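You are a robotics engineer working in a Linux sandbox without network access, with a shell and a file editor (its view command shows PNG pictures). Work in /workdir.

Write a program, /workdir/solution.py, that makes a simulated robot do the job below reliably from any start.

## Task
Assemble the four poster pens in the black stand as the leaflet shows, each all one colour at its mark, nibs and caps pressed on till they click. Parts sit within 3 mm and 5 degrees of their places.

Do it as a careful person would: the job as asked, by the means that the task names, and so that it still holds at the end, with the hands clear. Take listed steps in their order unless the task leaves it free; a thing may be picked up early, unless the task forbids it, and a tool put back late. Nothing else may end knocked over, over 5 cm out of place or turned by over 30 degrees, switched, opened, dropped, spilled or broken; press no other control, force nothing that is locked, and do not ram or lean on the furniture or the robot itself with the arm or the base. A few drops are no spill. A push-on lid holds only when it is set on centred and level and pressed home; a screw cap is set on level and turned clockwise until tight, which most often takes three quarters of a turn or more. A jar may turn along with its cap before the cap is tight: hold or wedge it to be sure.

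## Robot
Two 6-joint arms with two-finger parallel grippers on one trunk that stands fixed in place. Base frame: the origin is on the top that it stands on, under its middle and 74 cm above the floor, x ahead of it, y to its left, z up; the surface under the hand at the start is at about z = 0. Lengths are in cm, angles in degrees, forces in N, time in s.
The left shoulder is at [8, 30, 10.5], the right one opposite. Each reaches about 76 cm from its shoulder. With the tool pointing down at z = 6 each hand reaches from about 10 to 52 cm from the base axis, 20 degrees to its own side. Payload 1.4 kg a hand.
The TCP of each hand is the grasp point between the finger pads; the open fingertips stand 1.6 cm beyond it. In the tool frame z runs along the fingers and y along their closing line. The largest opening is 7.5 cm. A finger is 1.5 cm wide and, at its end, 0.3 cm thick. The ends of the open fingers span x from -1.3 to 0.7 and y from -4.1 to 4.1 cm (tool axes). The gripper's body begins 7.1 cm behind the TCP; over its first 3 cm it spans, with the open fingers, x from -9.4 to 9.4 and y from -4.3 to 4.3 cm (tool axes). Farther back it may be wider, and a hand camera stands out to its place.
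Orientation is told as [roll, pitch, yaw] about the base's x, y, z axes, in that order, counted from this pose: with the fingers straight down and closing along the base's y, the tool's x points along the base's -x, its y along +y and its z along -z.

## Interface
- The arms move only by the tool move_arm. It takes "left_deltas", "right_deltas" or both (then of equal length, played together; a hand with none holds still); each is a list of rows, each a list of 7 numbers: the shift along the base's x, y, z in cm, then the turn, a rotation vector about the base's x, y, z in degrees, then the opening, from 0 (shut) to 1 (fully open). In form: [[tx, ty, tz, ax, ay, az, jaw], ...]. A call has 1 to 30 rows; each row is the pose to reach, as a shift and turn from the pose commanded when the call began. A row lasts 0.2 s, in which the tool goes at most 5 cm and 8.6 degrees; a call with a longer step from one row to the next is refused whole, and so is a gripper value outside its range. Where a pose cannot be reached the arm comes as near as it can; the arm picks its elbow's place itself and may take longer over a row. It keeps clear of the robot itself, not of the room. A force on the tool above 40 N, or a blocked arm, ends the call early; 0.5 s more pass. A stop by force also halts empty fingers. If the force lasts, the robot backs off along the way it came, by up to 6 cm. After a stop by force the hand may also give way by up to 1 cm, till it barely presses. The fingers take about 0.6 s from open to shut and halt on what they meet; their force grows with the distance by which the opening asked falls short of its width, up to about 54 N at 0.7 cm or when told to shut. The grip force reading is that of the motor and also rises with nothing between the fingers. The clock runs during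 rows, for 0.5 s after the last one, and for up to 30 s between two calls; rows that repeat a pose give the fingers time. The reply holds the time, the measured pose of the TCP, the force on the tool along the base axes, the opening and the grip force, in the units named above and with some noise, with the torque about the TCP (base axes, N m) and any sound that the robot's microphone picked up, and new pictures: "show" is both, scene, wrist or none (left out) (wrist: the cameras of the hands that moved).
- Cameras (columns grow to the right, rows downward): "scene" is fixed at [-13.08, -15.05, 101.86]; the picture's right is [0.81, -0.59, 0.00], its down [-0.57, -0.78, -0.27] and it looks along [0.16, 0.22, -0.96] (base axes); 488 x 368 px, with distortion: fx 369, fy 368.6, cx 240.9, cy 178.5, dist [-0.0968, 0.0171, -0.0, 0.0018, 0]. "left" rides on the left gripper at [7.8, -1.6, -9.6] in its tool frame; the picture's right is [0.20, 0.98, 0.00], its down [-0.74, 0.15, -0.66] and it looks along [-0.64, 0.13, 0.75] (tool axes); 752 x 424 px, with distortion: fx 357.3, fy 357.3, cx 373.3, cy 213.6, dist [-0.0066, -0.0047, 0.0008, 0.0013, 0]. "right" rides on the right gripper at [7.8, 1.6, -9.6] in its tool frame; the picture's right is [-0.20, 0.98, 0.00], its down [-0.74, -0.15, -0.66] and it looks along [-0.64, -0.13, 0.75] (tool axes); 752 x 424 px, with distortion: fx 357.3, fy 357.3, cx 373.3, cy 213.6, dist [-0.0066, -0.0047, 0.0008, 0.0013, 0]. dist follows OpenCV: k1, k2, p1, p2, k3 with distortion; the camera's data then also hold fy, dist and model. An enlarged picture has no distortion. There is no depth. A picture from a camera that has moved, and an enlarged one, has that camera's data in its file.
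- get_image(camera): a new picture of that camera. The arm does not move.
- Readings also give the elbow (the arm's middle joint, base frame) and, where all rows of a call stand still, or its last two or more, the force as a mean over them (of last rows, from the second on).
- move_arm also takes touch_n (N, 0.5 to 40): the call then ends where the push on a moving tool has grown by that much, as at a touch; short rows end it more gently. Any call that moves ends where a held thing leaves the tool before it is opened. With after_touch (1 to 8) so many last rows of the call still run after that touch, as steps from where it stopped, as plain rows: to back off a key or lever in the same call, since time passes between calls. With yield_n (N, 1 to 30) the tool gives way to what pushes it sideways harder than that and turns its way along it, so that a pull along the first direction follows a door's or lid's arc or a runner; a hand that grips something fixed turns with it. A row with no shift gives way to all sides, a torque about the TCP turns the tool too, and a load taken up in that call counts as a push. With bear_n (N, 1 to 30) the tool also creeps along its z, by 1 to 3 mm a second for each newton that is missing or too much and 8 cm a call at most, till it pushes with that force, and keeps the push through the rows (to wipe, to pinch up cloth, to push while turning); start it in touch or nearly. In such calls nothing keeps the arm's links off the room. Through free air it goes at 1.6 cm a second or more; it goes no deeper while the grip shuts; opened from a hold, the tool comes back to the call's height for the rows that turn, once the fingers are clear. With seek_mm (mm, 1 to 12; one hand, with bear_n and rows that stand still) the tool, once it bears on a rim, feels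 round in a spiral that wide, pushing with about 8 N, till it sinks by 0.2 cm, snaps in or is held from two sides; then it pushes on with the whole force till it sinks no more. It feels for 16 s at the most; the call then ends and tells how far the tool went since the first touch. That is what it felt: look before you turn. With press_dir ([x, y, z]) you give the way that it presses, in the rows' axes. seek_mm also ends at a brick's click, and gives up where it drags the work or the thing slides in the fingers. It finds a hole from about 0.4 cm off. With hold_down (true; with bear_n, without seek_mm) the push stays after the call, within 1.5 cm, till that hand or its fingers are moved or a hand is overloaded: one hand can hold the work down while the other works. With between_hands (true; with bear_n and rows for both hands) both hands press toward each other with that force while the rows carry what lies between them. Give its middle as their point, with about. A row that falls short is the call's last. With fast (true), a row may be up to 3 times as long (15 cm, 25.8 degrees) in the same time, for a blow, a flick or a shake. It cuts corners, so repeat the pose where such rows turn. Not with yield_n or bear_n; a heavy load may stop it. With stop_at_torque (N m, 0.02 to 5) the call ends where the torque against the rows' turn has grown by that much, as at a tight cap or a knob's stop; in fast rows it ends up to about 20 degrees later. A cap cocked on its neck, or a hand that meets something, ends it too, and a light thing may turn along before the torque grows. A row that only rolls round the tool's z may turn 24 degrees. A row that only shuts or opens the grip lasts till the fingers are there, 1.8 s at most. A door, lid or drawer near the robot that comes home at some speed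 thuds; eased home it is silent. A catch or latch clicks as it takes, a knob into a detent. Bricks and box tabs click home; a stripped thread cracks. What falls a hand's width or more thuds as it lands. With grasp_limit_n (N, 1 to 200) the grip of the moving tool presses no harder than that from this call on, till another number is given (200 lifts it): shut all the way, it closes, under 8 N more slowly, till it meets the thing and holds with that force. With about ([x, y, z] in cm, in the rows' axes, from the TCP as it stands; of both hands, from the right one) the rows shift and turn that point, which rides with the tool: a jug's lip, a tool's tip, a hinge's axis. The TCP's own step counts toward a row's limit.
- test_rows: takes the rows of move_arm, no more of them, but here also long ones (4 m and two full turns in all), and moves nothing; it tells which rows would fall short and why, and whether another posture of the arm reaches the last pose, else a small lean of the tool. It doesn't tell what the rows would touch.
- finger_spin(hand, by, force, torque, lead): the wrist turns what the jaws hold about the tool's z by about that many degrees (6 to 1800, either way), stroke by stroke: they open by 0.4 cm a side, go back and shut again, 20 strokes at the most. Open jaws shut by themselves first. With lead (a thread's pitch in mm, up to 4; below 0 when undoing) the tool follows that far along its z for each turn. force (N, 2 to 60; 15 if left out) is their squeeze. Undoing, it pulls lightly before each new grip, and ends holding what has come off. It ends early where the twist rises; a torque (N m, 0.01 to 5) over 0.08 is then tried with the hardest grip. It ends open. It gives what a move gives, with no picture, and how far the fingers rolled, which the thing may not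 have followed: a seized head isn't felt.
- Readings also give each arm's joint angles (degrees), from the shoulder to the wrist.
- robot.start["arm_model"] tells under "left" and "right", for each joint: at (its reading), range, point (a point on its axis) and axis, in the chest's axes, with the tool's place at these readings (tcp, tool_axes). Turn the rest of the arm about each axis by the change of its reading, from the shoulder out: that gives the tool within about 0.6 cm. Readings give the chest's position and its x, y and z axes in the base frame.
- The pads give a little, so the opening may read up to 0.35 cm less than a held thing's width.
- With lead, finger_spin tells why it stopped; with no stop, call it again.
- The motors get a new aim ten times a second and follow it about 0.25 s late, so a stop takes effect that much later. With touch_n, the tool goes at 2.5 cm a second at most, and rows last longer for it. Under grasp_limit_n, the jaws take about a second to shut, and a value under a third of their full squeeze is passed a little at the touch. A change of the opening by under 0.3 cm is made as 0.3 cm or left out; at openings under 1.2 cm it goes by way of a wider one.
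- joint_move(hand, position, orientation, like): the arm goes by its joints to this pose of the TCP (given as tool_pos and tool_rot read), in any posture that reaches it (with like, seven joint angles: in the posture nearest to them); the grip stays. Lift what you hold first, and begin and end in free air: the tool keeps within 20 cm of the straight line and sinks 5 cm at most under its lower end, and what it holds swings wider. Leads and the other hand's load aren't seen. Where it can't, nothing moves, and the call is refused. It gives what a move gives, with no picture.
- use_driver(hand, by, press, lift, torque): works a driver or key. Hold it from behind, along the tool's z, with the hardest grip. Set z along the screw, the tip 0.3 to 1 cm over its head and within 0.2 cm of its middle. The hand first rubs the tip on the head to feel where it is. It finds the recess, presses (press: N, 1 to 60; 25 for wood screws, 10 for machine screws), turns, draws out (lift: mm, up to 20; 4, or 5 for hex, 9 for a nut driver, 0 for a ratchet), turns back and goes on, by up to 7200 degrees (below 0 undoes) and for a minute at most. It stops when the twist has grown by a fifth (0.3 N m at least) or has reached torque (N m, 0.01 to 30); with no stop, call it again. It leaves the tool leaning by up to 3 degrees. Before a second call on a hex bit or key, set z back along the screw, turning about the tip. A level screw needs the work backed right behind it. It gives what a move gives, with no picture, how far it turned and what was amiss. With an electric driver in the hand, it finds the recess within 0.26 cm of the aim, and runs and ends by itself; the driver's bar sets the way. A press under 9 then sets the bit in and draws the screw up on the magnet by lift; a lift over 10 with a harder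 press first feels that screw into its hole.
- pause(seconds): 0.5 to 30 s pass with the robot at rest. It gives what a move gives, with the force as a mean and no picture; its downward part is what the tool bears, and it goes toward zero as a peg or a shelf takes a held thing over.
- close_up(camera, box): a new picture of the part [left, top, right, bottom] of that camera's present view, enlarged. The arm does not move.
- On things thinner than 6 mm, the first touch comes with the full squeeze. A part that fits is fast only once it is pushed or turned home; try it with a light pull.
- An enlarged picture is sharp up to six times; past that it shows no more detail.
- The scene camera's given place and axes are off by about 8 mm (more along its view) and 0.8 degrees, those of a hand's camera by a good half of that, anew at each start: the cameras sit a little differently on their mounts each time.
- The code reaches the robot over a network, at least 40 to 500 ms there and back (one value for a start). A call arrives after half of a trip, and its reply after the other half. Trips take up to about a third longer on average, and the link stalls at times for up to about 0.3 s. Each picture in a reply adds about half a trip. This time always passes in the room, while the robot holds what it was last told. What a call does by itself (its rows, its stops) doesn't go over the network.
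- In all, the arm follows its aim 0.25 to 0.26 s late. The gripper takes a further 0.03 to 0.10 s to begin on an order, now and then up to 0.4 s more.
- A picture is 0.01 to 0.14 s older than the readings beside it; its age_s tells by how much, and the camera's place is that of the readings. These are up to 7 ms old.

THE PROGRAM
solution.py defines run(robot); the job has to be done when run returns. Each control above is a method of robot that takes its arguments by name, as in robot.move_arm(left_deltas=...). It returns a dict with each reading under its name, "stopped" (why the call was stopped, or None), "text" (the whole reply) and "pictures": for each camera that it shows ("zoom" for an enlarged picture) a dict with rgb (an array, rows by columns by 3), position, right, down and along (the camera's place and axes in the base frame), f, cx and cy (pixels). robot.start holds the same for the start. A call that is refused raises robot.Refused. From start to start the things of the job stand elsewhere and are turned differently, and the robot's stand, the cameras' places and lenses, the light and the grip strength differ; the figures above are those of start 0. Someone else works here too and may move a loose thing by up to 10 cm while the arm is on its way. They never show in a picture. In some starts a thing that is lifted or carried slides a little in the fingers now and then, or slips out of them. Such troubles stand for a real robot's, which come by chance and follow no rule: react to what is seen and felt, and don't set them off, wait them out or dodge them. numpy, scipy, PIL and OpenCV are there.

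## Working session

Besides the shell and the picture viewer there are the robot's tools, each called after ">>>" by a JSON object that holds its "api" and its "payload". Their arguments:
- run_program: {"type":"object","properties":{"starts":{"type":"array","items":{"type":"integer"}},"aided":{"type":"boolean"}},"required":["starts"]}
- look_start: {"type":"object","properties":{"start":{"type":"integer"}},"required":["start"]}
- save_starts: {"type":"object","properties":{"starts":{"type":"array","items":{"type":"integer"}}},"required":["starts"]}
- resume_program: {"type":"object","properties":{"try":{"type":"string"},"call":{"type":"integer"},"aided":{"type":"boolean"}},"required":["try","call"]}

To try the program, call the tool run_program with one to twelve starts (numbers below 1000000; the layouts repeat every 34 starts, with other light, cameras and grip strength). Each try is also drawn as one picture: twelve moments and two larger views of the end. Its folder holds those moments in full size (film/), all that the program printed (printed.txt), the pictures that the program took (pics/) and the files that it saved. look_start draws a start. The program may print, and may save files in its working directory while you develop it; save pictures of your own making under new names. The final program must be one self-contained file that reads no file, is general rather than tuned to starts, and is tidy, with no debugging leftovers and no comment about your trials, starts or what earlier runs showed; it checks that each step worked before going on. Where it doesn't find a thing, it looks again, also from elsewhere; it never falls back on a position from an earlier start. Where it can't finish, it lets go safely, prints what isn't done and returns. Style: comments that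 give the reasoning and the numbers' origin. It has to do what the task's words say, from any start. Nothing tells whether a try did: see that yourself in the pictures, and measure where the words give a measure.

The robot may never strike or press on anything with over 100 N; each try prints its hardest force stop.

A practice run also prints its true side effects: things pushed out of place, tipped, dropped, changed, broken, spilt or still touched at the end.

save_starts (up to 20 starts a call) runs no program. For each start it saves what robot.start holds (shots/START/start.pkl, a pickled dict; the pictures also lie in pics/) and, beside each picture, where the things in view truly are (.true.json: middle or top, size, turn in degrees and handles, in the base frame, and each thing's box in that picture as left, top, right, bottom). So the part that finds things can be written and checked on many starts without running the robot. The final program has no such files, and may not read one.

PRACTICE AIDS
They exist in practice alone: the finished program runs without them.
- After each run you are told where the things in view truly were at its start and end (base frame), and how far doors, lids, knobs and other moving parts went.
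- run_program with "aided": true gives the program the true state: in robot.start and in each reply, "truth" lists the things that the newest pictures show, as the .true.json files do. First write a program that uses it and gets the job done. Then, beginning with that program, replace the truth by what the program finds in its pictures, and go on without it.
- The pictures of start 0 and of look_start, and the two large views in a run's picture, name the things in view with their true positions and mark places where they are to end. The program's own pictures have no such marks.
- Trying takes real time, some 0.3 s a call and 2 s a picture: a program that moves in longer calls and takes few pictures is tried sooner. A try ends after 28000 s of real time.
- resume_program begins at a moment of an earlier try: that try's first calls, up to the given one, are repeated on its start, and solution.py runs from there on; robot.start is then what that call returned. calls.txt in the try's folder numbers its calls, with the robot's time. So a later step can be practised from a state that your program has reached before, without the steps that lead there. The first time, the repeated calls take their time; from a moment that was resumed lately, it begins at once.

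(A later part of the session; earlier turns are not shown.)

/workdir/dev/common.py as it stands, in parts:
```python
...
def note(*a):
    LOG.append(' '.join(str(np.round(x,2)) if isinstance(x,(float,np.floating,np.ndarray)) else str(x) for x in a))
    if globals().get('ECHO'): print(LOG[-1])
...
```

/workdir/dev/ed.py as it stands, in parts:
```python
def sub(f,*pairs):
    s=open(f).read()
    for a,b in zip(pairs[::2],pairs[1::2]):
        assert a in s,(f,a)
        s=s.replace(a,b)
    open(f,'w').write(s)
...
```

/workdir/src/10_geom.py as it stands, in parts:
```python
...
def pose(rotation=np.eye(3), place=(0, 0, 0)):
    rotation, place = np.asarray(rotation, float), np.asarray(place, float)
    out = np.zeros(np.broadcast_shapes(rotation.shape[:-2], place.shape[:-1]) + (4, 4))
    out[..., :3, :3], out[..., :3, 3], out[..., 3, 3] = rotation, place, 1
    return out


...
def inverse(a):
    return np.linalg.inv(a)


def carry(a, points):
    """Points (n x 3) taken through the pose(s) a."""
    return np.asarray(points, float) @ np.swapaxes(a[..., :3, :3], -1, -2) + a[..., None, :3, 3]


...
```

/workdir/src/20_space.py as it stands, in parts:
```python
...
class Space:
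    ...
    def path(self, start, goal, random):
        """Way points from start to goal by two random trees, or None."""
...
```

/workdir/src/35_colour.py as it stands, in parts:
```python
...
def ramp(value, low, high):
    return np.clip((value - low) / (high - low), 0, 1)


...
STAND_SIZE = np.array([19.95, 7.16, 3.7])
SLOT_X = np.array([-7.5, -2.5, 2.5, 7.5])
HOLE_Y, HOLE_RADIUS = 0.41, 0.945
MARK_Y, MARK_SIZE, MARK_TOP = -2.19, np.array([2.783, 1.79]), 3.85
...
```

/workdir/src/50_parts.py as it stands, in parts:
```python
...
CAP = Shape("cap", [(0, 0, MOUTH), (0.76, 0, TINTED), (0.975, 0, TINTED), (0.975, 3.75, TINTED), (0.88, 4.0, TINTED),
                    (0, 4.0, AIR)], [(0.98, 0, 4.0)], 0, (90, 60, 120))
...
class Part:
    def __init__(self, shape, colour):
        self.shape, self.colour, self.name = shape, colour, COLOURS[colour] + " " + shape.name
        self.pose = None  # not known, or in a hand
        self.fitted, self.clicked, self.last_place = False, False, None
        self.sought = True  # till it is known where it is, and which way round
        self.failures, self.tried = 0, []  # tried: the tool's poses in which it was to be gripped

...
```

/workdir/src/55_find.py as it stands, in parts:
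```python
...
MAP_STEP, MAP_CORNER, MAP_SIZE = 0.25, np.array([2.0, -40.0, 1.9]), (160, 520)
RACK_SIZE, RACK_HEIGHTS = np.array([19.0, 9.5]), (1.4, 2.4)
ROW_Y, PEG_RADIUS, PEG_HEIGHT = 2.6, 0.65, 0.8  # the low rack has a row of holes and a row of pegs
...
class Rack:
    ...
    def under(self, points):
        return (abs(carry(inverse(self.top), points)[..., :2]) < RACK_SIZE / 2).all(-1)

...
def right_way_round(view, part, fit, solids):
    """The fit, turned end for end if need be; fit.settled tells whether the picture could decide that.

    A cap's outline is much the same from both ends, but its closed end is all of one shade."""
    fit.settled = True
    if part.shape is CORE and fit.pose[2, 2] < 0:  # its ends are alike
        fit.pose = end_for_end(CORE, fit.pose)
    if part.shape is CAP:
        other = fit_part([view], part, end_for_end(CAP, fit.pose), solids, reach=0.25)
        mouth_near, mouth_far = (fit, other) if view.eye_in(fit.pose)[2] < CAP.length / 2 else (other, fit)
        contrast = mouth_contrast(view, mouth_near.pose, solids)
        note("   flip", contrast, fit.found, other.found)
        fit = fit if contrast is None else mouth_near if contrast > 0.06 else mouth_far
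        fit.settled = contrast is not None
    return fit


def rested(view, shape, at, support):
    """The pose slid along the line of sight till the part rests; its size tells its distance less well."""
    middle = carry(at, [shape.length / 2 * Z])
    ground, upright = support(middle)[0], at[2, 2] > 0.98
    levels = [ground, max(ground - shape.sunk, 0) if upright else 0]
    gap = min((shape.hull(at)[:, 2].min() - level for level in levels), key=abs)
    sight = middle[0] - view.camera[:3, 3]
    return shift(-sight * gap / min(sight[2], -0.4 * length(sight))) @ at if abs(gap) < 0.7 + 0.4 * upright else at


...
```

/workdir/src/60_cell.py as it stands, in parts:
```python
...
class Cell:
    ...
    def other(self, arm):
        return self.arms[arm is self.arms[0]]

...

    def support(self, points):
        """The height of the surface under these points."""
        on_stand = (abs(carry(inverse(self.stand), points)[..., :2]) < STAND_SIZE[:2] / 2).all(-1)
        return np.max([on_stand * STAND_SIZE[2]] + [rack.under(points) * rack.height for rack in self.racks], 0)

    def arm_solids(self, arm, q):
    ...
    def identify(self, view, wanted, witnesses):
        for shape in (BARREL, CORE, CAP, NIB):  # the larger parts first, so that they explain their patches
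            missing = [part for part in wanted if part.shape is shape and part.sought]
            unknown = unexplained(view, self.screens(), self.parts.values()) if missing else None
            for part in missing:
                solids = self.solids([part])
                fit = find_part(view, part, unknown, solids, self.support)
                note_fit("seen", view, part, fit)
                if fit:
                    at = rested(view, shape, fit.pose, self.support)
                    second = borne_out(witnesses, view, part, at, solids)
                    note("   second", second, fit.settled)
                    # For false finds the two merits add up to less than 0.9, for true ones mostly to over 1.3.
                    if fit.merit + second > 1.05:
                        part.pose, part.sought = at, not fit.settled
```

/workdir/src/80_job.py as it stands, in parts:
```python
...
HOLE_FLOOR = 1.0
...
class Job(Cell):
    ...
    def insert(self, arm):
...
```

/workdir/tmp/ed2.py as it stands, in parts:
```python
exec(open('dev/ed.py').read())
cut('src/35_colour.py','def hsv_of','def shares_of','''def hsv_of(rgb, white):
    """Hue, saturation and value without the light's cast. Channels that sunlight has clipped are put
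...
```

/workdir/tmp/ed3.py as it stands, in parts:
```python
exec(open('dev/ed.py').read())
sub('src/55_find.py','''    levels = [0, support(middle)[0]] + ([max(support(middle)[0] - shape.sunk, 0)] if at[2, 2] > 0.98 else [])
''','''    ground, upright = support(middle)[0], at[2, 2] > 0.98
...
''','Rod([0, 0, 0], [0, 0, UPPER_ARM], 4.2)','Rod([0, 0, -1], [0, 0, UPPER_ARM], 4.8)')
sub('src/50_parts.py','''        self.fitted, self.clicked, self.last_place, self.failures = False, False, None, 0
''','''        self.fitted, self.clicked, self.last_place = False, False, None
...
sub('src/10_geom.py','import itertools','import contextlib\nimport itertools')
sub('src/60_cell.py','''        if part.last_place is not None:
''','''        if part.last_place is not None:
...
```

```bash
cd /workdir && cat src/80_job.py; cat dev/common.py dev/full.py dev/sv.py
```

```text
# ------------------------------------------------------------------------------------------------
# The assembly
# ------------------------------------------------------------------------------------------------

HOLE_FLOOR = 1.0
# For each shape: what it goes into or onto, the height of its foot over that one's foot when it is
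# home, and how far above that the two first meet. The barrel's height counts from the table.
SEATS = {BARREL: (None, HOLE_FLOOR, STAND_SIZE[2] - HOLE_FLOOR), CORE: (BARREL, 0.35, 8.85),
         NIB: (BARREL, 8.4, 0.8), CAP: (NIB, 1.08, 3.0)}
HOVER = 1.8  # above the meeting place: more than the arm sags, plus the calibration's error
CORE_DEPTH = 5.0  # the fingers cannot follow the core into the barrel; from there it slides home
CARRY_FORCE = 30
PATIENCE = 5  # tries for each part


def between_pads(held):
    """The nearest pose (tool frame) that flat pads allow: the axis in their middle plane."""
    return shift(held[:3, 3] * [1, 0, 1]) @ turn(1, np.degrees(np.arctan2(held[0, 2], held[2, 2])))


def upright_at(tool, held, place):
    """The tool pose nearest to this one in which the held part stands upright at place."""
    now = tool @ held
    axis = np.cross(now[:3, 2], Z)
    straight = twist(np.r_[0, 0, 0, unit(axis) * angle_between(now[:3, 2], Z)]) @ now
    return pose(straight[:3, :3], place) @ inverse(held)


def correct(views, move):
    """Moves the arm of these pictures within the model of the room."""
    views[0].arm.local = move @ views[0].arm.local
    for view in views:
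        view.place()


class Job(Cell):
    stand_in_doubt = False

    def base_of(self, part):
        return self.parts.get((SEATS[part.shape][0], part.colour))

    def seat(self, part):
        """Where the part's foot is to end. A pen may lean a little, so its top is what counts."""
        _, height, entry = SEATS[part.shape]
        if part.shape is BARREL:
            return carry(self.stand, [[SLOT_X[part.colour], HOLE_Y, height]])[0]
        return carry(self.base_of(part).pose, [(height + entry) * Z])[0] - entry * Z

    def way_in(self, part):
        """The part's pose where the fingers let go, and how far above that it hovers."""
        entry = SEATS[part.shape][2]
        depth = 2.5 if part.shape is CORE else entry
        return shift(self.seat(part) + (entry - depth) * Z), depth + HOVER

    def anchor(self, views, mark, hiding=(), spread=1.0):
        """Corrects the arm's calibration where it is now, by the stand or a rack in its pictures."""
        solids = self.solids([mark]) + list(hiding)
        known, outline = (self.stand, stand_outline(solids)) if mark is STAND else (mark.top, mark.outline(solids))
        fit = fit_outline(views, outline, known, spread * np.array([0.5, 0.5, 0.4, 0.8, 0.8, 1]), 0.7 * spread)
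        note("anchor", "stand" if mark is STAND else "rack", "f%.2f n%d" % (fit.found, fit.count), untwist(inverse(known) @ fit.pose))
        if fit.found < 0.6 or fit.count < 15:
            return False
        correct(views, known @ inverse(fit.pose))
        return True

    def inspect(self, arm, part):
        """Measures a resting part, and its near neighbours, from the waiting hand."""
        marks = sorted([STAND] + self.racks,
                       key=lambda mark: length((self.stand if mark is STAND else mark.top)[:2, 3] - part.pose[:2, 3]))
        wide = arm.look()
        anchored = any(self.anchor([wide], mark) for mark in marks[:2])
        hull = part.shape.hull(part.pose)
        near = [other for other in self.parts.values() if other is not part and not other.fitted
                and any(solid.distance(hull).min() < 2 for solid in other.solids())]
        view = arm.frame(np.vstack([other.shape.hull(other.pose) for other in [part] + near]), 1.0)
        solids = self.solids([part])
        fit = fit_part([view], part, part.pose, solids, reach=0.6)
        if fit.merit < SURE[part.shape]:
            note_fit("doubt", view, part, fit)
            known = [other for other in self.parts.values() if other is not part]
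            found = find_part(view, part, unexplained(view, self.screens(), known), solids, self.support)
            fit = found if found and found.merit > fit.merit else fit
        fit = right_way_round(view, part, fit, solids)
        note_fit("inspect", view, part, fit)
        if fit.merit < SURE[part.shape] - 0.15:
            part.lose(part.pose)
            raise Trouble("the %s is not where it was" % part.name)
        # So near, the part's size tells its distance as well as an anchor does, and better than the calibration.
        part.pose = rested(view, part.shape, fit.pose, self.support)
        correct([view], shift((0.5 if anchored else 1) * (part.pose - fit.pose)[:3, 3]))
        note("   rested", (part.pose - fit.pose)[:3, 3])
        for other in near:
            fit = fit_part([view], other, other.pose, self.solids([other]), reach=0.6)
            note_fit("near", view, other, fit)
            if fit.merit > SURE[other.shape]:
                other.pose = rested(view, other.shape, fit.pose, self.support)

    def grasp(self, part, pick, force):
        """Shuts the fingers on a part; gives the pick as it was finally made."""
        arm = pick.arm
        part.tried.append(pick.tool)
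        self.go(arm, arm.joints_for(raised(pick.tool, pick.rise)))
        arm.set_jaw(pick.opening)
        self.inspect(arm, part)
        pick = next(picks(self, arm, part, pick), None)
        if pick is None:
            raise Trouble("the %s needs another grip" % part.name)
        note("pick open %.2f cost %.2f" % (pick.opening, pick.cost))
        arm.set_jaw(pick.opening)
        for height in np.linspace(pick.rise - 1.1, 0, int(pick.rise))[:-1]:
            arm.settle(raised(pick.tool, height), (0.25, 0.4), 4)
        arm.settle(pick.tool, (0.18, 0.12), 5)
        arm.set_jaw(0, grasp_limit_n=force)
        note("grip", arm.opening, arm.reply[arm.side + "_gripper_force"], arm.miss(pick.tool))
        # The pads give by up to 0.35 cm.
        if not -0.38 < arm.opening - 2 * HOLDS[part.shape][0] < 0.15:
            arm.set_jaw(pick.opening)
            raise Trouble("the fingers missed the %s" % part.name)
        arm.part, arm.held = part, between_pads(inverse(arm.tool) @ part.pose)
        return pick

    def fetch(self, part):
        pick = plan(self, part, *self.way_in(part))
        if pick is None:
            raise Trouble("there is no grip for the %s" % part.name)
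        pick = self.grasp(part, pick, CARRY_FORCE)
        part.pose, start = None, pick.arm.tool
        for height in np.linspace(0, pick.rise, 4)[1:]:
            pick.arm.slide(raised(start, height))
        return pick.arm

    def aim(self, arm, first):
        """Measures the held part and its place in one picture."""
        part, base = arm.part, self.base_of(arm.part)
        mouth = self.seat(part) + SEATS[part.shape][2] * Z
        views = [arm.look()] if first else []
        anchored = first and self.anchor(views, STAND, part.solids(arm.tool @ arm.held))
        shown = [part.shape.hull(arm.tool @ arm.held), circle(mouth, 1, 8)[0]] + [mouth - 3.5 * Z] * bool(base)
        views.append(arm.frame(np.vstack(shown), 0.9))
        view, hiding = views[-1], part.solids(arm.tool @ arm.held)
        if base:
            spread = [0.15, 0.15, 0.05, 1, 1] if anchored else [0.4, 0.4, 0.15, 1, 1] if first else [0.1, 0.1, 0.03, 0.3, 0.3]
            fit = fit_part(views, base, base.pose, self.solids([base]) + hiding, spread, 0.5 if first else 0.25)
            note_fit("target", view, base, fit)
            note("   moved", untwist(inverse(base.pose) @ fit.pose))
            seen = fit.found > 0.55 and fit.count > 20
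            base.pose = fit.pose if seen else base.pose
        else:
            seen = self.anchor(views, STAND, hiding, 0.3)
        if first and not seen:
            self.stand_in_doubt = True
            raise Trouble("the place for the %s is not where it was" % part.name)
        guess, solids = view.tool @ arm.held, self.solids()
        fit = fit_part([view], part, guess, solids, [0.3, 0.2, 0.3, 2, 3] if first else [0.15, 0.1, 0.1, 0.7, 1], 0.5 if first else 0.25)
        if fit.found < 0.7:  # it may have slid or swung between the pads
            note_fit("doubt", view, part, fit)
            grip = shift(carry(inverse(arm.held), [FINGERTIP / 2])[0] * Z)
            fits = [fit_part([view], part, guess @ grip @ shift([x, 0, z]) @ turn(1, swing) @ inverse(grip), solids, [0.4, 0.2, 0.4, 2, 5], 0.5)
                    for x, z, swing in grid([0], [-1.4, -0.7, 0, 0.7], [-20, -10, 0, 10, 20])]
            best = max(fits, key=lambda fit: fit.found * min(fit.count, 60))
            fit = best if best.found > fit.found + 0.1 else fit
        note_fit("held", view, part, fit)
        note("   moved in hand", untwist(inverse(guess) @ fit.pose), "off", fit.pose[:3, 3] - self.seat(part))
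        if fit.found > 0.5:
            arm.held = inverse(view.tool) @ fit.pose

    def over_seat(self, arm, height):
        """The tool's pose in which the held part is this high above where it first meets its place."""
        return upright_at(arm.tool, arm.held, self.seat(arm.part) + (SEATS[arm.part.shape][2] + height) * Z)

    def lower(self, arm, heights, aside=0):
        """Takes the held part down through these heights; False where something is in its way."""
        return all(arm.settle(shift(aside * np.ones(3)) @ self.over_seat(arm, height), (np.inf, 0.24), 2) for height in heights)

    def insert(self, arm):
        part = arm.part
        goal, rise = self.way_in(part)
        tool, cost = placings(self, arm, part, arm.held, goal, rise)
        if cost == np.inf:
            raise Trouble("the hand has no room to put the %s in" % part.name)
        self.go(arm, arm.joints_for(raised(tool, rise)))
        self.aim(arm, True)
        arm.snapped = False
        arm.settle(self.over_seat(arm, 0.9), (0.3, 0.3), 3)
        depth = SEATS[part.shape][2] - (0.1 if part.shape is BARREL else 0.25)
        if part.shape is CORE:
            depth = min(CORE_DEPTH, carry(inverse(arm.held), PAD_RIM)[:, 2].min() - 0.4)
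        # The wrist is too soft to slide a part that has caught on the rim, so it lifts off and tries anew,
        # in a widening spiral. Going steadily down keeps the joints' friction on one side, and errors small.
        for attempt in range(9):
            above, aside = arm.command, carry(turn(2, 137 * attempt), [0.07 * np.sqrt(max(attempt - 1, 0)) * X])[0]
            for height in (0.6, 0.35):
                arm.slide(self.over_seat(arm, height))
            if attempt % 3 == 0:
                self.aim(arm, False)
            if self.lower(arm, np.linspace(0.1, -min(depth, 0.8), 4), aside):
                break
            note("blocked")
            arm.play(np.linspace(arm.command, above, 4)[1:])
            arm.slide(self.over_seat(arm, 1.0))
        else:
            raise Trouble("the %s does not go in" % part.name)
        part.fitted = True
        self.lower(arm, np.linspace(-0.8, -depth, int(depth / 0.7) + 1)[1:])
        note("in", (arm.tool @ arm.held)[:3, 3] - self.seat(part), arm.reply[arm.side + "_ft_force"])

    def put_down(self, arm):
        """Sets the held part down on a free patch of the table, standing or lying as the grip allows."""
        part, shape = arm.part, arm.part.shape
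        spots = grid(np.arange(10, 29, 2), np.arange(-34, max(40, *(rack.top[1, 3] for rack in self.racks)), 2), [1])
        room = np.min([solid.distance(spots) for solid in self.solids()], 0)
        worth = np.minimum(room, shape.length / 2 + 4) - [stretch(arm, shift(spot)) for spot in spots]
        options = []
        for _ in range(4):
            spot = spots[worth.argmax()]
            worth[length(spots - spot) < 6] = -99
            for tilt, heading in [(0, 0)] + [(shape.lying[0], heading) for heading in range(0, 360, 30)]:
                goal = shift(spot) @ turn(2, heading) @ turn(1, tilt) @ shift(-Z * shape.length / 2)
                goal = raised(goal, 0.3 - shape.hull(goal)[:, 2].min())
                options.append(placings(self, arm, part, arm.held, goal, 3))
        tool, cost = min(options, key=lambda option: option[1])
        if cost == np.inf:
            raise Trouble("there is no room to put the %s down" % part.name)
        note("put down", part.name, (tool @ arm.held)[:3, 3], (tool @ arm.held)[:3, 2], cost)
        self.go(arm, arm.joints_for(raised(tool, 3)))
        for height in (2, 1.2, 0.6, 0.2, -0.1, -0.3):
            arm.slide(raised(tool, height))
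        self.release(arm)
        part.tried = []

    def press(self, arm):
        """Pushes straight down on the held part, harder step by step, till it snaps."""
        part = arm.part
        arm.set_jaw(0, grasp_limit_n=200)
        rest = arm.command
        for force in range(6, 40, 3):
            if arm.snapped or abs(arm.reply[arm.side + "_ft_force"][2]) > 36:
                break
            # The joints are springs: these offsets make them push along the pen and not to the side.
            lead = torques(arm.true_links(arm.q), self.seat(part), -force * Z) / STIFFNESS
            if not arm.play(np.linspace(arm.command, rest + lead, 3)[1:]):
                break
            note("press", force, (arm.tool @ arm.held)[:3, 3] - self.seat(part), arm.reply[arm.side + "_ft_force"])
        arm.play(np.linspace(arm.command, rest, 5)[1:])
        part.clicked = arm.snapped

    def release(self, arm):
        """Opens the fingers and lifts them clear of the part."""
        part, arm.part = arm.part, None
        part.pose = arm.tool @ arm.held
        arm.play([arm.q + 0.3 * (arm.command - arm.q)], jaw=2 * HOLDS[part.shape][0] + 1)
        tips = carry(arm.tool, [[-0.65, 0, 1.6], [FINGER_FRONT, 0, 1.6]])[:, 2].min()
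        away = raised(arm.tool, part.shape.hull(part.pose)[:, 2].max() - tips + 1.2)
        arm.slide(stepped(arm.tool, step_between(arm.tool, away) / 3))
        arm.settle(away, (0.5, 0.5), 2)

    def check(self, arm, part):
        """Looks whether the part has gone home."""
        shown = self.base_of(part) if part.shape is CORE else part
        part.pose = shift(self.seat(part))
        views = [arm.look()]
        self.anchor(views, STAND)
        views.append(arm.frame(np.vstack([shown.shape.hull(shown.pose), part.pose[:3, 3] - Z]), 1.0))
        fit = fit_part(views, shown, shown.pose, self.solids([shown]), [0.2, 0.2, 0.5, 2, 2])
        note_fit("check", views[-1], shown, fit)
        note("   off", fit.pose[:3, 3] - self.seat(shown))
        if fit.found < 0.6 or length(fit.pose[:3, 3] - self.seat(shown)) > 0.8:
            if not part.clicked:
                part.lose(part.pose)
                raise Trouble("the %s is not in its place" % part.name)
        else:
            shown.pose = fit.pose

    def holder(self, part):
        return next((arm for arm in self.arms if arm.part is part), None)

    def advance(self, part):
        """Takes a part from wherever it is to its place, and presses it home if it is one that snaps."""
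        if self.stand_in_doubt:
            self.find_stand_again()
            self.stand_in_doubt = False
        if not part.fitted:
            if part.sought:
                self.search(part)
            arm = self.holder(part) or self.fetch(part)
            self.insert(arm)
            # Fingers that lie across the pen cannot press: the wrist would give way.
            if part.shape in (NIB, CAP) and (arm.snapped or angle_between(arm.tool[:3, 2], -Z) < 35):
                self.press(arm)
            self.release(arm)
            self.check(arm, part)
        if not self.done(part):
            pick = plan(self, part, None, 0)
            if pick is None:
                raise Trouble("there is no grip to press the %s with" % part.name)
            arm = pick.arm
            arm.snapped = False
            self.grasp(part, pick, 200)
            self.press(arm)
            self.release(arm)
            self.check(arm, part)
        if not self.done(part):
            raise Trouble("the %s did not snap" % part.name)

    def done(self, part):
        return part.fitted and (part.clicked or part.shape in (BARREL, CORE))

    def recover(self):
        """After a trouble: notes what has slipped out, and lifts the hands off the work."""
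        for arm in self.arms:
            if arm.part:
                arm.play([arm.command] * 4)  # empty fingers have shut by then
                if arm.part.fitted:
                    self.release(arm)
                elif arm.opening < HOLDS[arm.part.shape][0]:
                    note("lost", arm.part.name, arm.tool[:3, 3])
                    arm.part.lose(arm.tool)
                    arm.part = None
            for _ in range(4):
                up = raised(arm.tool, 1.2)
                if self.space(arm, arm.opening).clearance(arm.q)[0] > 1 or joint_room(arm.joints_for(up)) < 0:
                    break
                arm.slide(up)

    def attempt(self, step, *arguments):
        """Runs a step; after a trouble the hands are made safe, and False is given."""
        try:
            step(*arguments)
            return True
        except Trouble as trouble:
            note("TROUBLE", trouble)
            with contextlib.suppress(Trouble):
                self.recover()
            return False

    def stage(self, shape):
        """One step of the leaflet, for all pens that have come this far."""
        before = SHAPES[:SHAPES.index(shape)]
        parts = [self.parts[shape, colour] for colour in range(4) if all(self.done(self.parts[s, colour]) for s in before)]
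        while left := [part for part in parts if not self.done(part) and part.failures < PATIENCE]:
            # A part that gave trouble comes last: its neighbours may make room.
            part = min(left, key=lambda part: (part.failures, part.pose is None or part.pose[2, 2] < 0.9))
            # While it is in the hand it gets a second chance; after that, a new grip.
            if self.attempt(self.advance, part) or self.holder(part) and self.attempt(self.advance, part):
                continue
            part.failures += 1
            for _ in range(3):
                if self.holder(part):
                    self.attempt(self.put_down, self.holder(part))
            if self.holder(part):
                raise Trouble("the %s could not be put down" % part.name)


import pickle
np.set_printoptions(precision=2, suppress=True, linewidth=170)
def pack(v): return dict(rgb=cv2.imencode('.png',v.rgb)[1],f=v.f,centre=v.centre,dist=v.dist,q=v.q,opening=v.opening,side=v.arm.side,white=v.white)
def calib_of(cell): return dict(arms={a.side:(a.errors,a.base,a.mount,a.finger_mount) for a in cell.arms},racks=[r.top for r in cell.racks],parts={p.name:p.pose for p in cell.parts.values()},fitted=[p.name for p in cell.parts.values() if p.fitted],stand=cell.stand,leaflet=None if cell.leaflet is None else (cell.leaflet.pose,cell.leaflet.half*2))
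def set_calib(cell,c):
    for a in cell.arms: a.errors,a.base,a.mount,a.finger_mount=[np.array(x) for x in c['arms'][a.side]]
    cell.stand=np.array(c['stand']);cell.racks=[Rack(t) for t in c.get('racks',[])]
    for p in cell.parts.values(): p.pose=c.get('parts',{}).get(p.name);p.sought=p.pose is None;p.fitted=p.name in c.get('fitted',[])
    if c['leaflet'] is not None: cell.leaflet=Box(np.array(c['leaflet'][0]),c['leaflet'][1],.3)
import base64
def resumed(robot,blob):
    for side in SIDES:
        if side not in robot.start.get('pictures',{}): robot.start.setdefault('pictures',{})[side]=robot.get_image(camera=side)['pictures'][side]
    cell=Job(robot);cell.surveyed=True;set_calib(cell,pickle.loads(base64.b64decode(blob)));return cell
LOG=[];SHOTS=[]
def note(*a):
    LOG.append(' '.join(str(np.round(x,2)) if isinstance(x,(float,np.floating,np.ndarray)) else str(x) for x in a))
    if globals().get('ECHO'): print(LOG[-1])
def note_miss(m,tag=''):
    t='%s(%d %d %d)'%(tag,*np.round(m*100))
    if LOG and LOG[-1].startswith('   miss'): LOG[-1]+=' '+t
    else: LOG.append('   miss '+t)
TRACE=[]
def note_text(reply,arm):
    TRACE.append((arm.side,arm.command.copy(),arm.q.copy(),len(LOG),reply["time_s"],reply[arm.side+"_ft_force"]))
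    for l in reply['text'].split('\n'):
        if not l.startswith(('left_','right_','time_s','chest','left joints','right joints')) and l.strip() and not l.startswith(('Moved','moved')): note('  TEXT',l[:200])
def note_fit(what,view,part,fit):
    if fit is None: return
    if not hasattr(view,'shot'): view.shot=1;SHOTS.append((pack(view),view.arm.local.copy(),[]))
    SHOTS[-1][2].append((what,part.name,inverse(view.camera)@fit.pose))
    note(what,'#%d'%(len(SHOTS)-1),part.name,'m%.2f f%.2f n%d'%(getattr(fit,'merit',0),fit.found,fit.count),fit.pose[:3,3],'tilt %.1f'%angle_between(fit.pose[:3,2],Z))
def dump(cell,name='state.pkl'):
    open('log.txt','w').write('\n'.join(LOG)+'\n')
    pickle.dump(dict(calib=calib_of(cell),views=[pack(v) for v in cell.views],trace=TRACE,shots=SHOTS),open(name,'wb'))
def run(robot):
    import traceback,time
    job=Job(robot)
    try:
        job.survey();note('SURVEYED',len(TRACE),[p.name for p in job.parts.values() if p.pose is None])
        pickle.dump(dict(calib=calib_of(job),views=[]),open('survey.pkl','wb'))
        for shape in SHAPES:
            job.stage(shape);note('STAGE DONE',shape.name,job.arms[0].reply['time_s'],job.arms[1].reply['time_s'])
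            pickle.dump(dict(calib=calib_of(job),views=[]),open(shape.name+'.pkl','wb'))
        for a in job.arms: job.travel(a,parked(a.side))
    except Exception: note(traceback.format_exc());print(LOG[-1][-300:])
    print('undone',[p.name for p in job.parts.values() if not job.done(p)],'troubles',sum('TROUBLE' in l for l in LOG),'blocked',LOG.count('blocked'),'cpu %d'%time.process_time())
    dump(job)
def run(robot):
    import traceback,time
    job=Job(robot)
    try:
        job.survey();note('SURVEYED',len(TRACE),[p.name for p in job.parts.values() if p.sought])
    except Exception: note(traceback.format_exc());print(LOG[-1][-300:])
    print(LOG[-1][-200:],len(job.views),'views; racks',len(job.racks),'leaflet',job.leaflet is not None,'cpu %d'%time.process_time())
    dump(job)
```

```bash
cd /workdir && cat dev/ed.py && python3 - <<'E'
import sys; sys.path.insert(0,'dev')
from ed import *
sub('src/55_find.py','''    """The fit, turned end for end if need be; fit.settled tells whether the picture could decide that.

    A cap's outline is much the same from both ends, but its closed end is all of one shade."""
    fit.settled = True
''','''    """The fit, turned end for end if need be; fit.certainty is the evidence for that (1 will do).

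    A cap's outline is much the same from both ends, but its closed end is all of one shade, and
    lacks the quarter or so of the edges that a mouth would show."""
    fit.certainty = 1
''')
sub('src/55_find.py','''        note("   flip", contrast, fit.found, other.found)
        fit = fit if contrast is None else mouth_near if contrast > 0.06 else mouth_far
        fit.settled = contrast is not None
''','''        evidence = np.clip((mouth_near.found - mouth_far.found + 0.12) / 0.15, -1, 0 if contrast is None else 1)
        evidence += 0 if contrast is None else np.clip((contrast - 0.045) / 0.04, -1, 2)
        evidence *= ramp(max(fit.merit, other.merit), 0.5, 0.8)
        note("   flip", contrast, mouth_near.found, mouth_far.found, evidence)
        if part.pose is not None:
            evidence += min(part.certainty, 1.5) * part.pose[:3, 2] @ mouth_near.pose[:3, 2]
        fit = mouth_near if evidence > 0 else mouth_far if evidence < 0 else fit
        fit.certainty = abs(evidence)
''')
sub('src/55_find.py','''    ground, upright = support(middle)[0], at[2, 2] > 0.98
    levels = [ground, max(ground - shape.sunk, 0) if upright else 0]
''','''    upright = at[2, 2] > 0.98
    levels = [support(middle, in_hole=upright and shape is not CAP)[0]] + [0] * (not upright)
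''')
sub('src/55_find.py','''if abs(gap) < 0.7 + 0.4 * upright else at''','''if abs(gap) < 0.7 + 1.3 * upright else at''')
sub('src/60_cell.py','''    def support(self, points):
        """The height of the surface under these points."""
        on_stand = (abs(carry(inverse(self.stand), points)[..., :2]) < STAND_SIZE[:2] / 2).all(-1)
        return np.max([on_stand * STAND_SIZE[2]] + [rack.under(points) * rack.height for rack in self.racks], 0)
''','''    def support(self, points, in_hole=False):
        """The height of the surface under these points, or that of the holes' floors."""
        on_stand = (abs(carry(inverse(self.stand), points)[..., :2]) < STAND_SIZE[:2] / 2).all(-1)
        return np.max([on_stand * (HOLE_FLOOR if in_hole else STAND_SIZE[2])]
                      + [rack.under(points) * (RACK_FLOOR if in_hole else rack.height) for rack in self.racks], 0)
''')
sub('src/60_cell.py','''                    note("   second", second, fit.settled)''','''                    note("   second", second, fit.certainty)''')
sub('src/60_cell.py','''                        part.pose, part.sought = at, not fit.settled''','''                        part.pose, part.certainty, part.sought = at, fit.certainty, fit.certainty < 1''')
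sub('src/80_job.py','''HOLE_FLOOR = 1.0
''','')
sub('src/35_colour.py','''HOLE_Y, HOLE_RADIUS = 0.41, 0.945''','''HOLE_Y, HOLE_RADIUS, HOLE_FLOOR = 0.41, 0.945, 1.0''')
sub('src/55_find.py','''RACK_SIZE, RACK_HEIGHTS = np.array([19.0, 9.5]), (1.4, 2.4)''','''RACK_SIZE, RACK_HEIGHTS, RACK_FLOOR = np.array([19.0, 9.5]), (1.4, 2.4), 0.6''')
sub('src/50_parts.py','''        self.sought = True  # till it is known where it is, and which way round
''','''        self.sought, self.certainty = True, 0  # till it is known where it is, and which way round
''')
E
dev/mk.sh dev/sv.py && cat dev/chk.py
```

```text
def sub(f,*pairs):
    s=open(f).read()
    for a,b in zip(pairs[::2],pairs[1::2]):
        assert a in s,(f,a)
        s=s.replace(a,b)
    open(f,'w').write(s)
def cut(f,a,b,new):
    s=open(f).read();i=s.index(a);j=s.index(b,i) if b else len(s);open(f,'w').write(s[:i]+new+s[j:])
exec(open('/workdir/dev/ana.py').read())
nm={'barrel':'pen barrel','core':'ink core','nib':'pen nib','cap':'pen cap'}
def topmap(cell,y0,s=9,label=''):
    im=np.full((int(38*s),int(52*s),3),200,np.uint8)
    px=lambda P:np.int32(np.c_[(y0+52-np.asarray(P)[:,1])*s,(38-np.asarray(P)[:,0])*s]*8)
    def poly(P,c): cv2.fillConvexPoly(im,cv2.convexHull(px(P)),c,cv2.LINE_AA,3)
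    for b in cell.solids(cell.parts.values()):
        if isinstance(b,Box):
            C=carry(b.pose,grid(*[[-1,1]]*3)*b.half)
            poly(C if b is not cell.leaflet else C[np.argsort(C[:,2])[:4]],(255,255,255) if b is cell.leaflet else (110,160,200) if any(b is r.solid for r in cell.racks) else (70,70,70))
        elif b.half<20: poly(circle(b.middle,b.radius,20)[0],(70,100,130) if b.radius<1 else (40,40,40))
    for p in cell.parts.values():
        if p.pose is None: continue
        col=[(0,0,220),(0,210,230),(0,150,0),(220,80,0)][p.colour]
        for k in range(len(p.shape.z)-1): poly(carry(p.pose,p.shape.rings[k:k+2].reshape(-1,3)),(245,245,245) if p.shape.looks[k]==WHITE else col)
        if p.shape is CAP and p.pose[2,2]<.9: poly(carry(p.pose,p.shape.rings[2]*[.8,.8,1]+np.array([[0,0,.25*(k%2)] for k in range(16)])),(0,0,0))
    cv2.putText(im,label,(4,18),0,.6,(0,0,0),2);return im
if __name__=='__main__' and sys.argv[0].endswith('chk.py'):
  out=[]
  for f in sum([sorted(glob.glob('/workdir/runs/%03d_*/state.pkl'%int(r)),key=lambda f:int(f.split('start')[1].split('/')[0])) for r in sys.argv[1:]],[]):
    cell,D=load(f);E=[];n=f.split('start')[1].split('/')[0];msg=[]
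    for p in cell.parts.values():
        t=cell.truth.get(COLOURS[p.colour]+' '+nm[p.shape.name])
        if p.pose is None: msg.append('MISSING '+p.name)
        elif t: E.append((p.name,carry(p.pose,[p.shape.length/2*Z])[0]-t['centre'],angle_between(p.pose[:3,2],Z)-t['tilt']))
    m=np.median([e[1] for e in E],0)
    print(n,m.round(1),msg,[(e[0],(e[1]-m).round(1).tolist(),round(e[2])) for e in E if (length(e[1]-m)>.6 and not('nib' in e[0] and length(e[1]-m)<.9)) or abs(e[2])>7])
    low=min(r.top[1,3] for r in cell.racks);out.append(topmap(cell,low-19,label=n))
  mont(out,4,1,out='/workdir/tmp/a.png')
```

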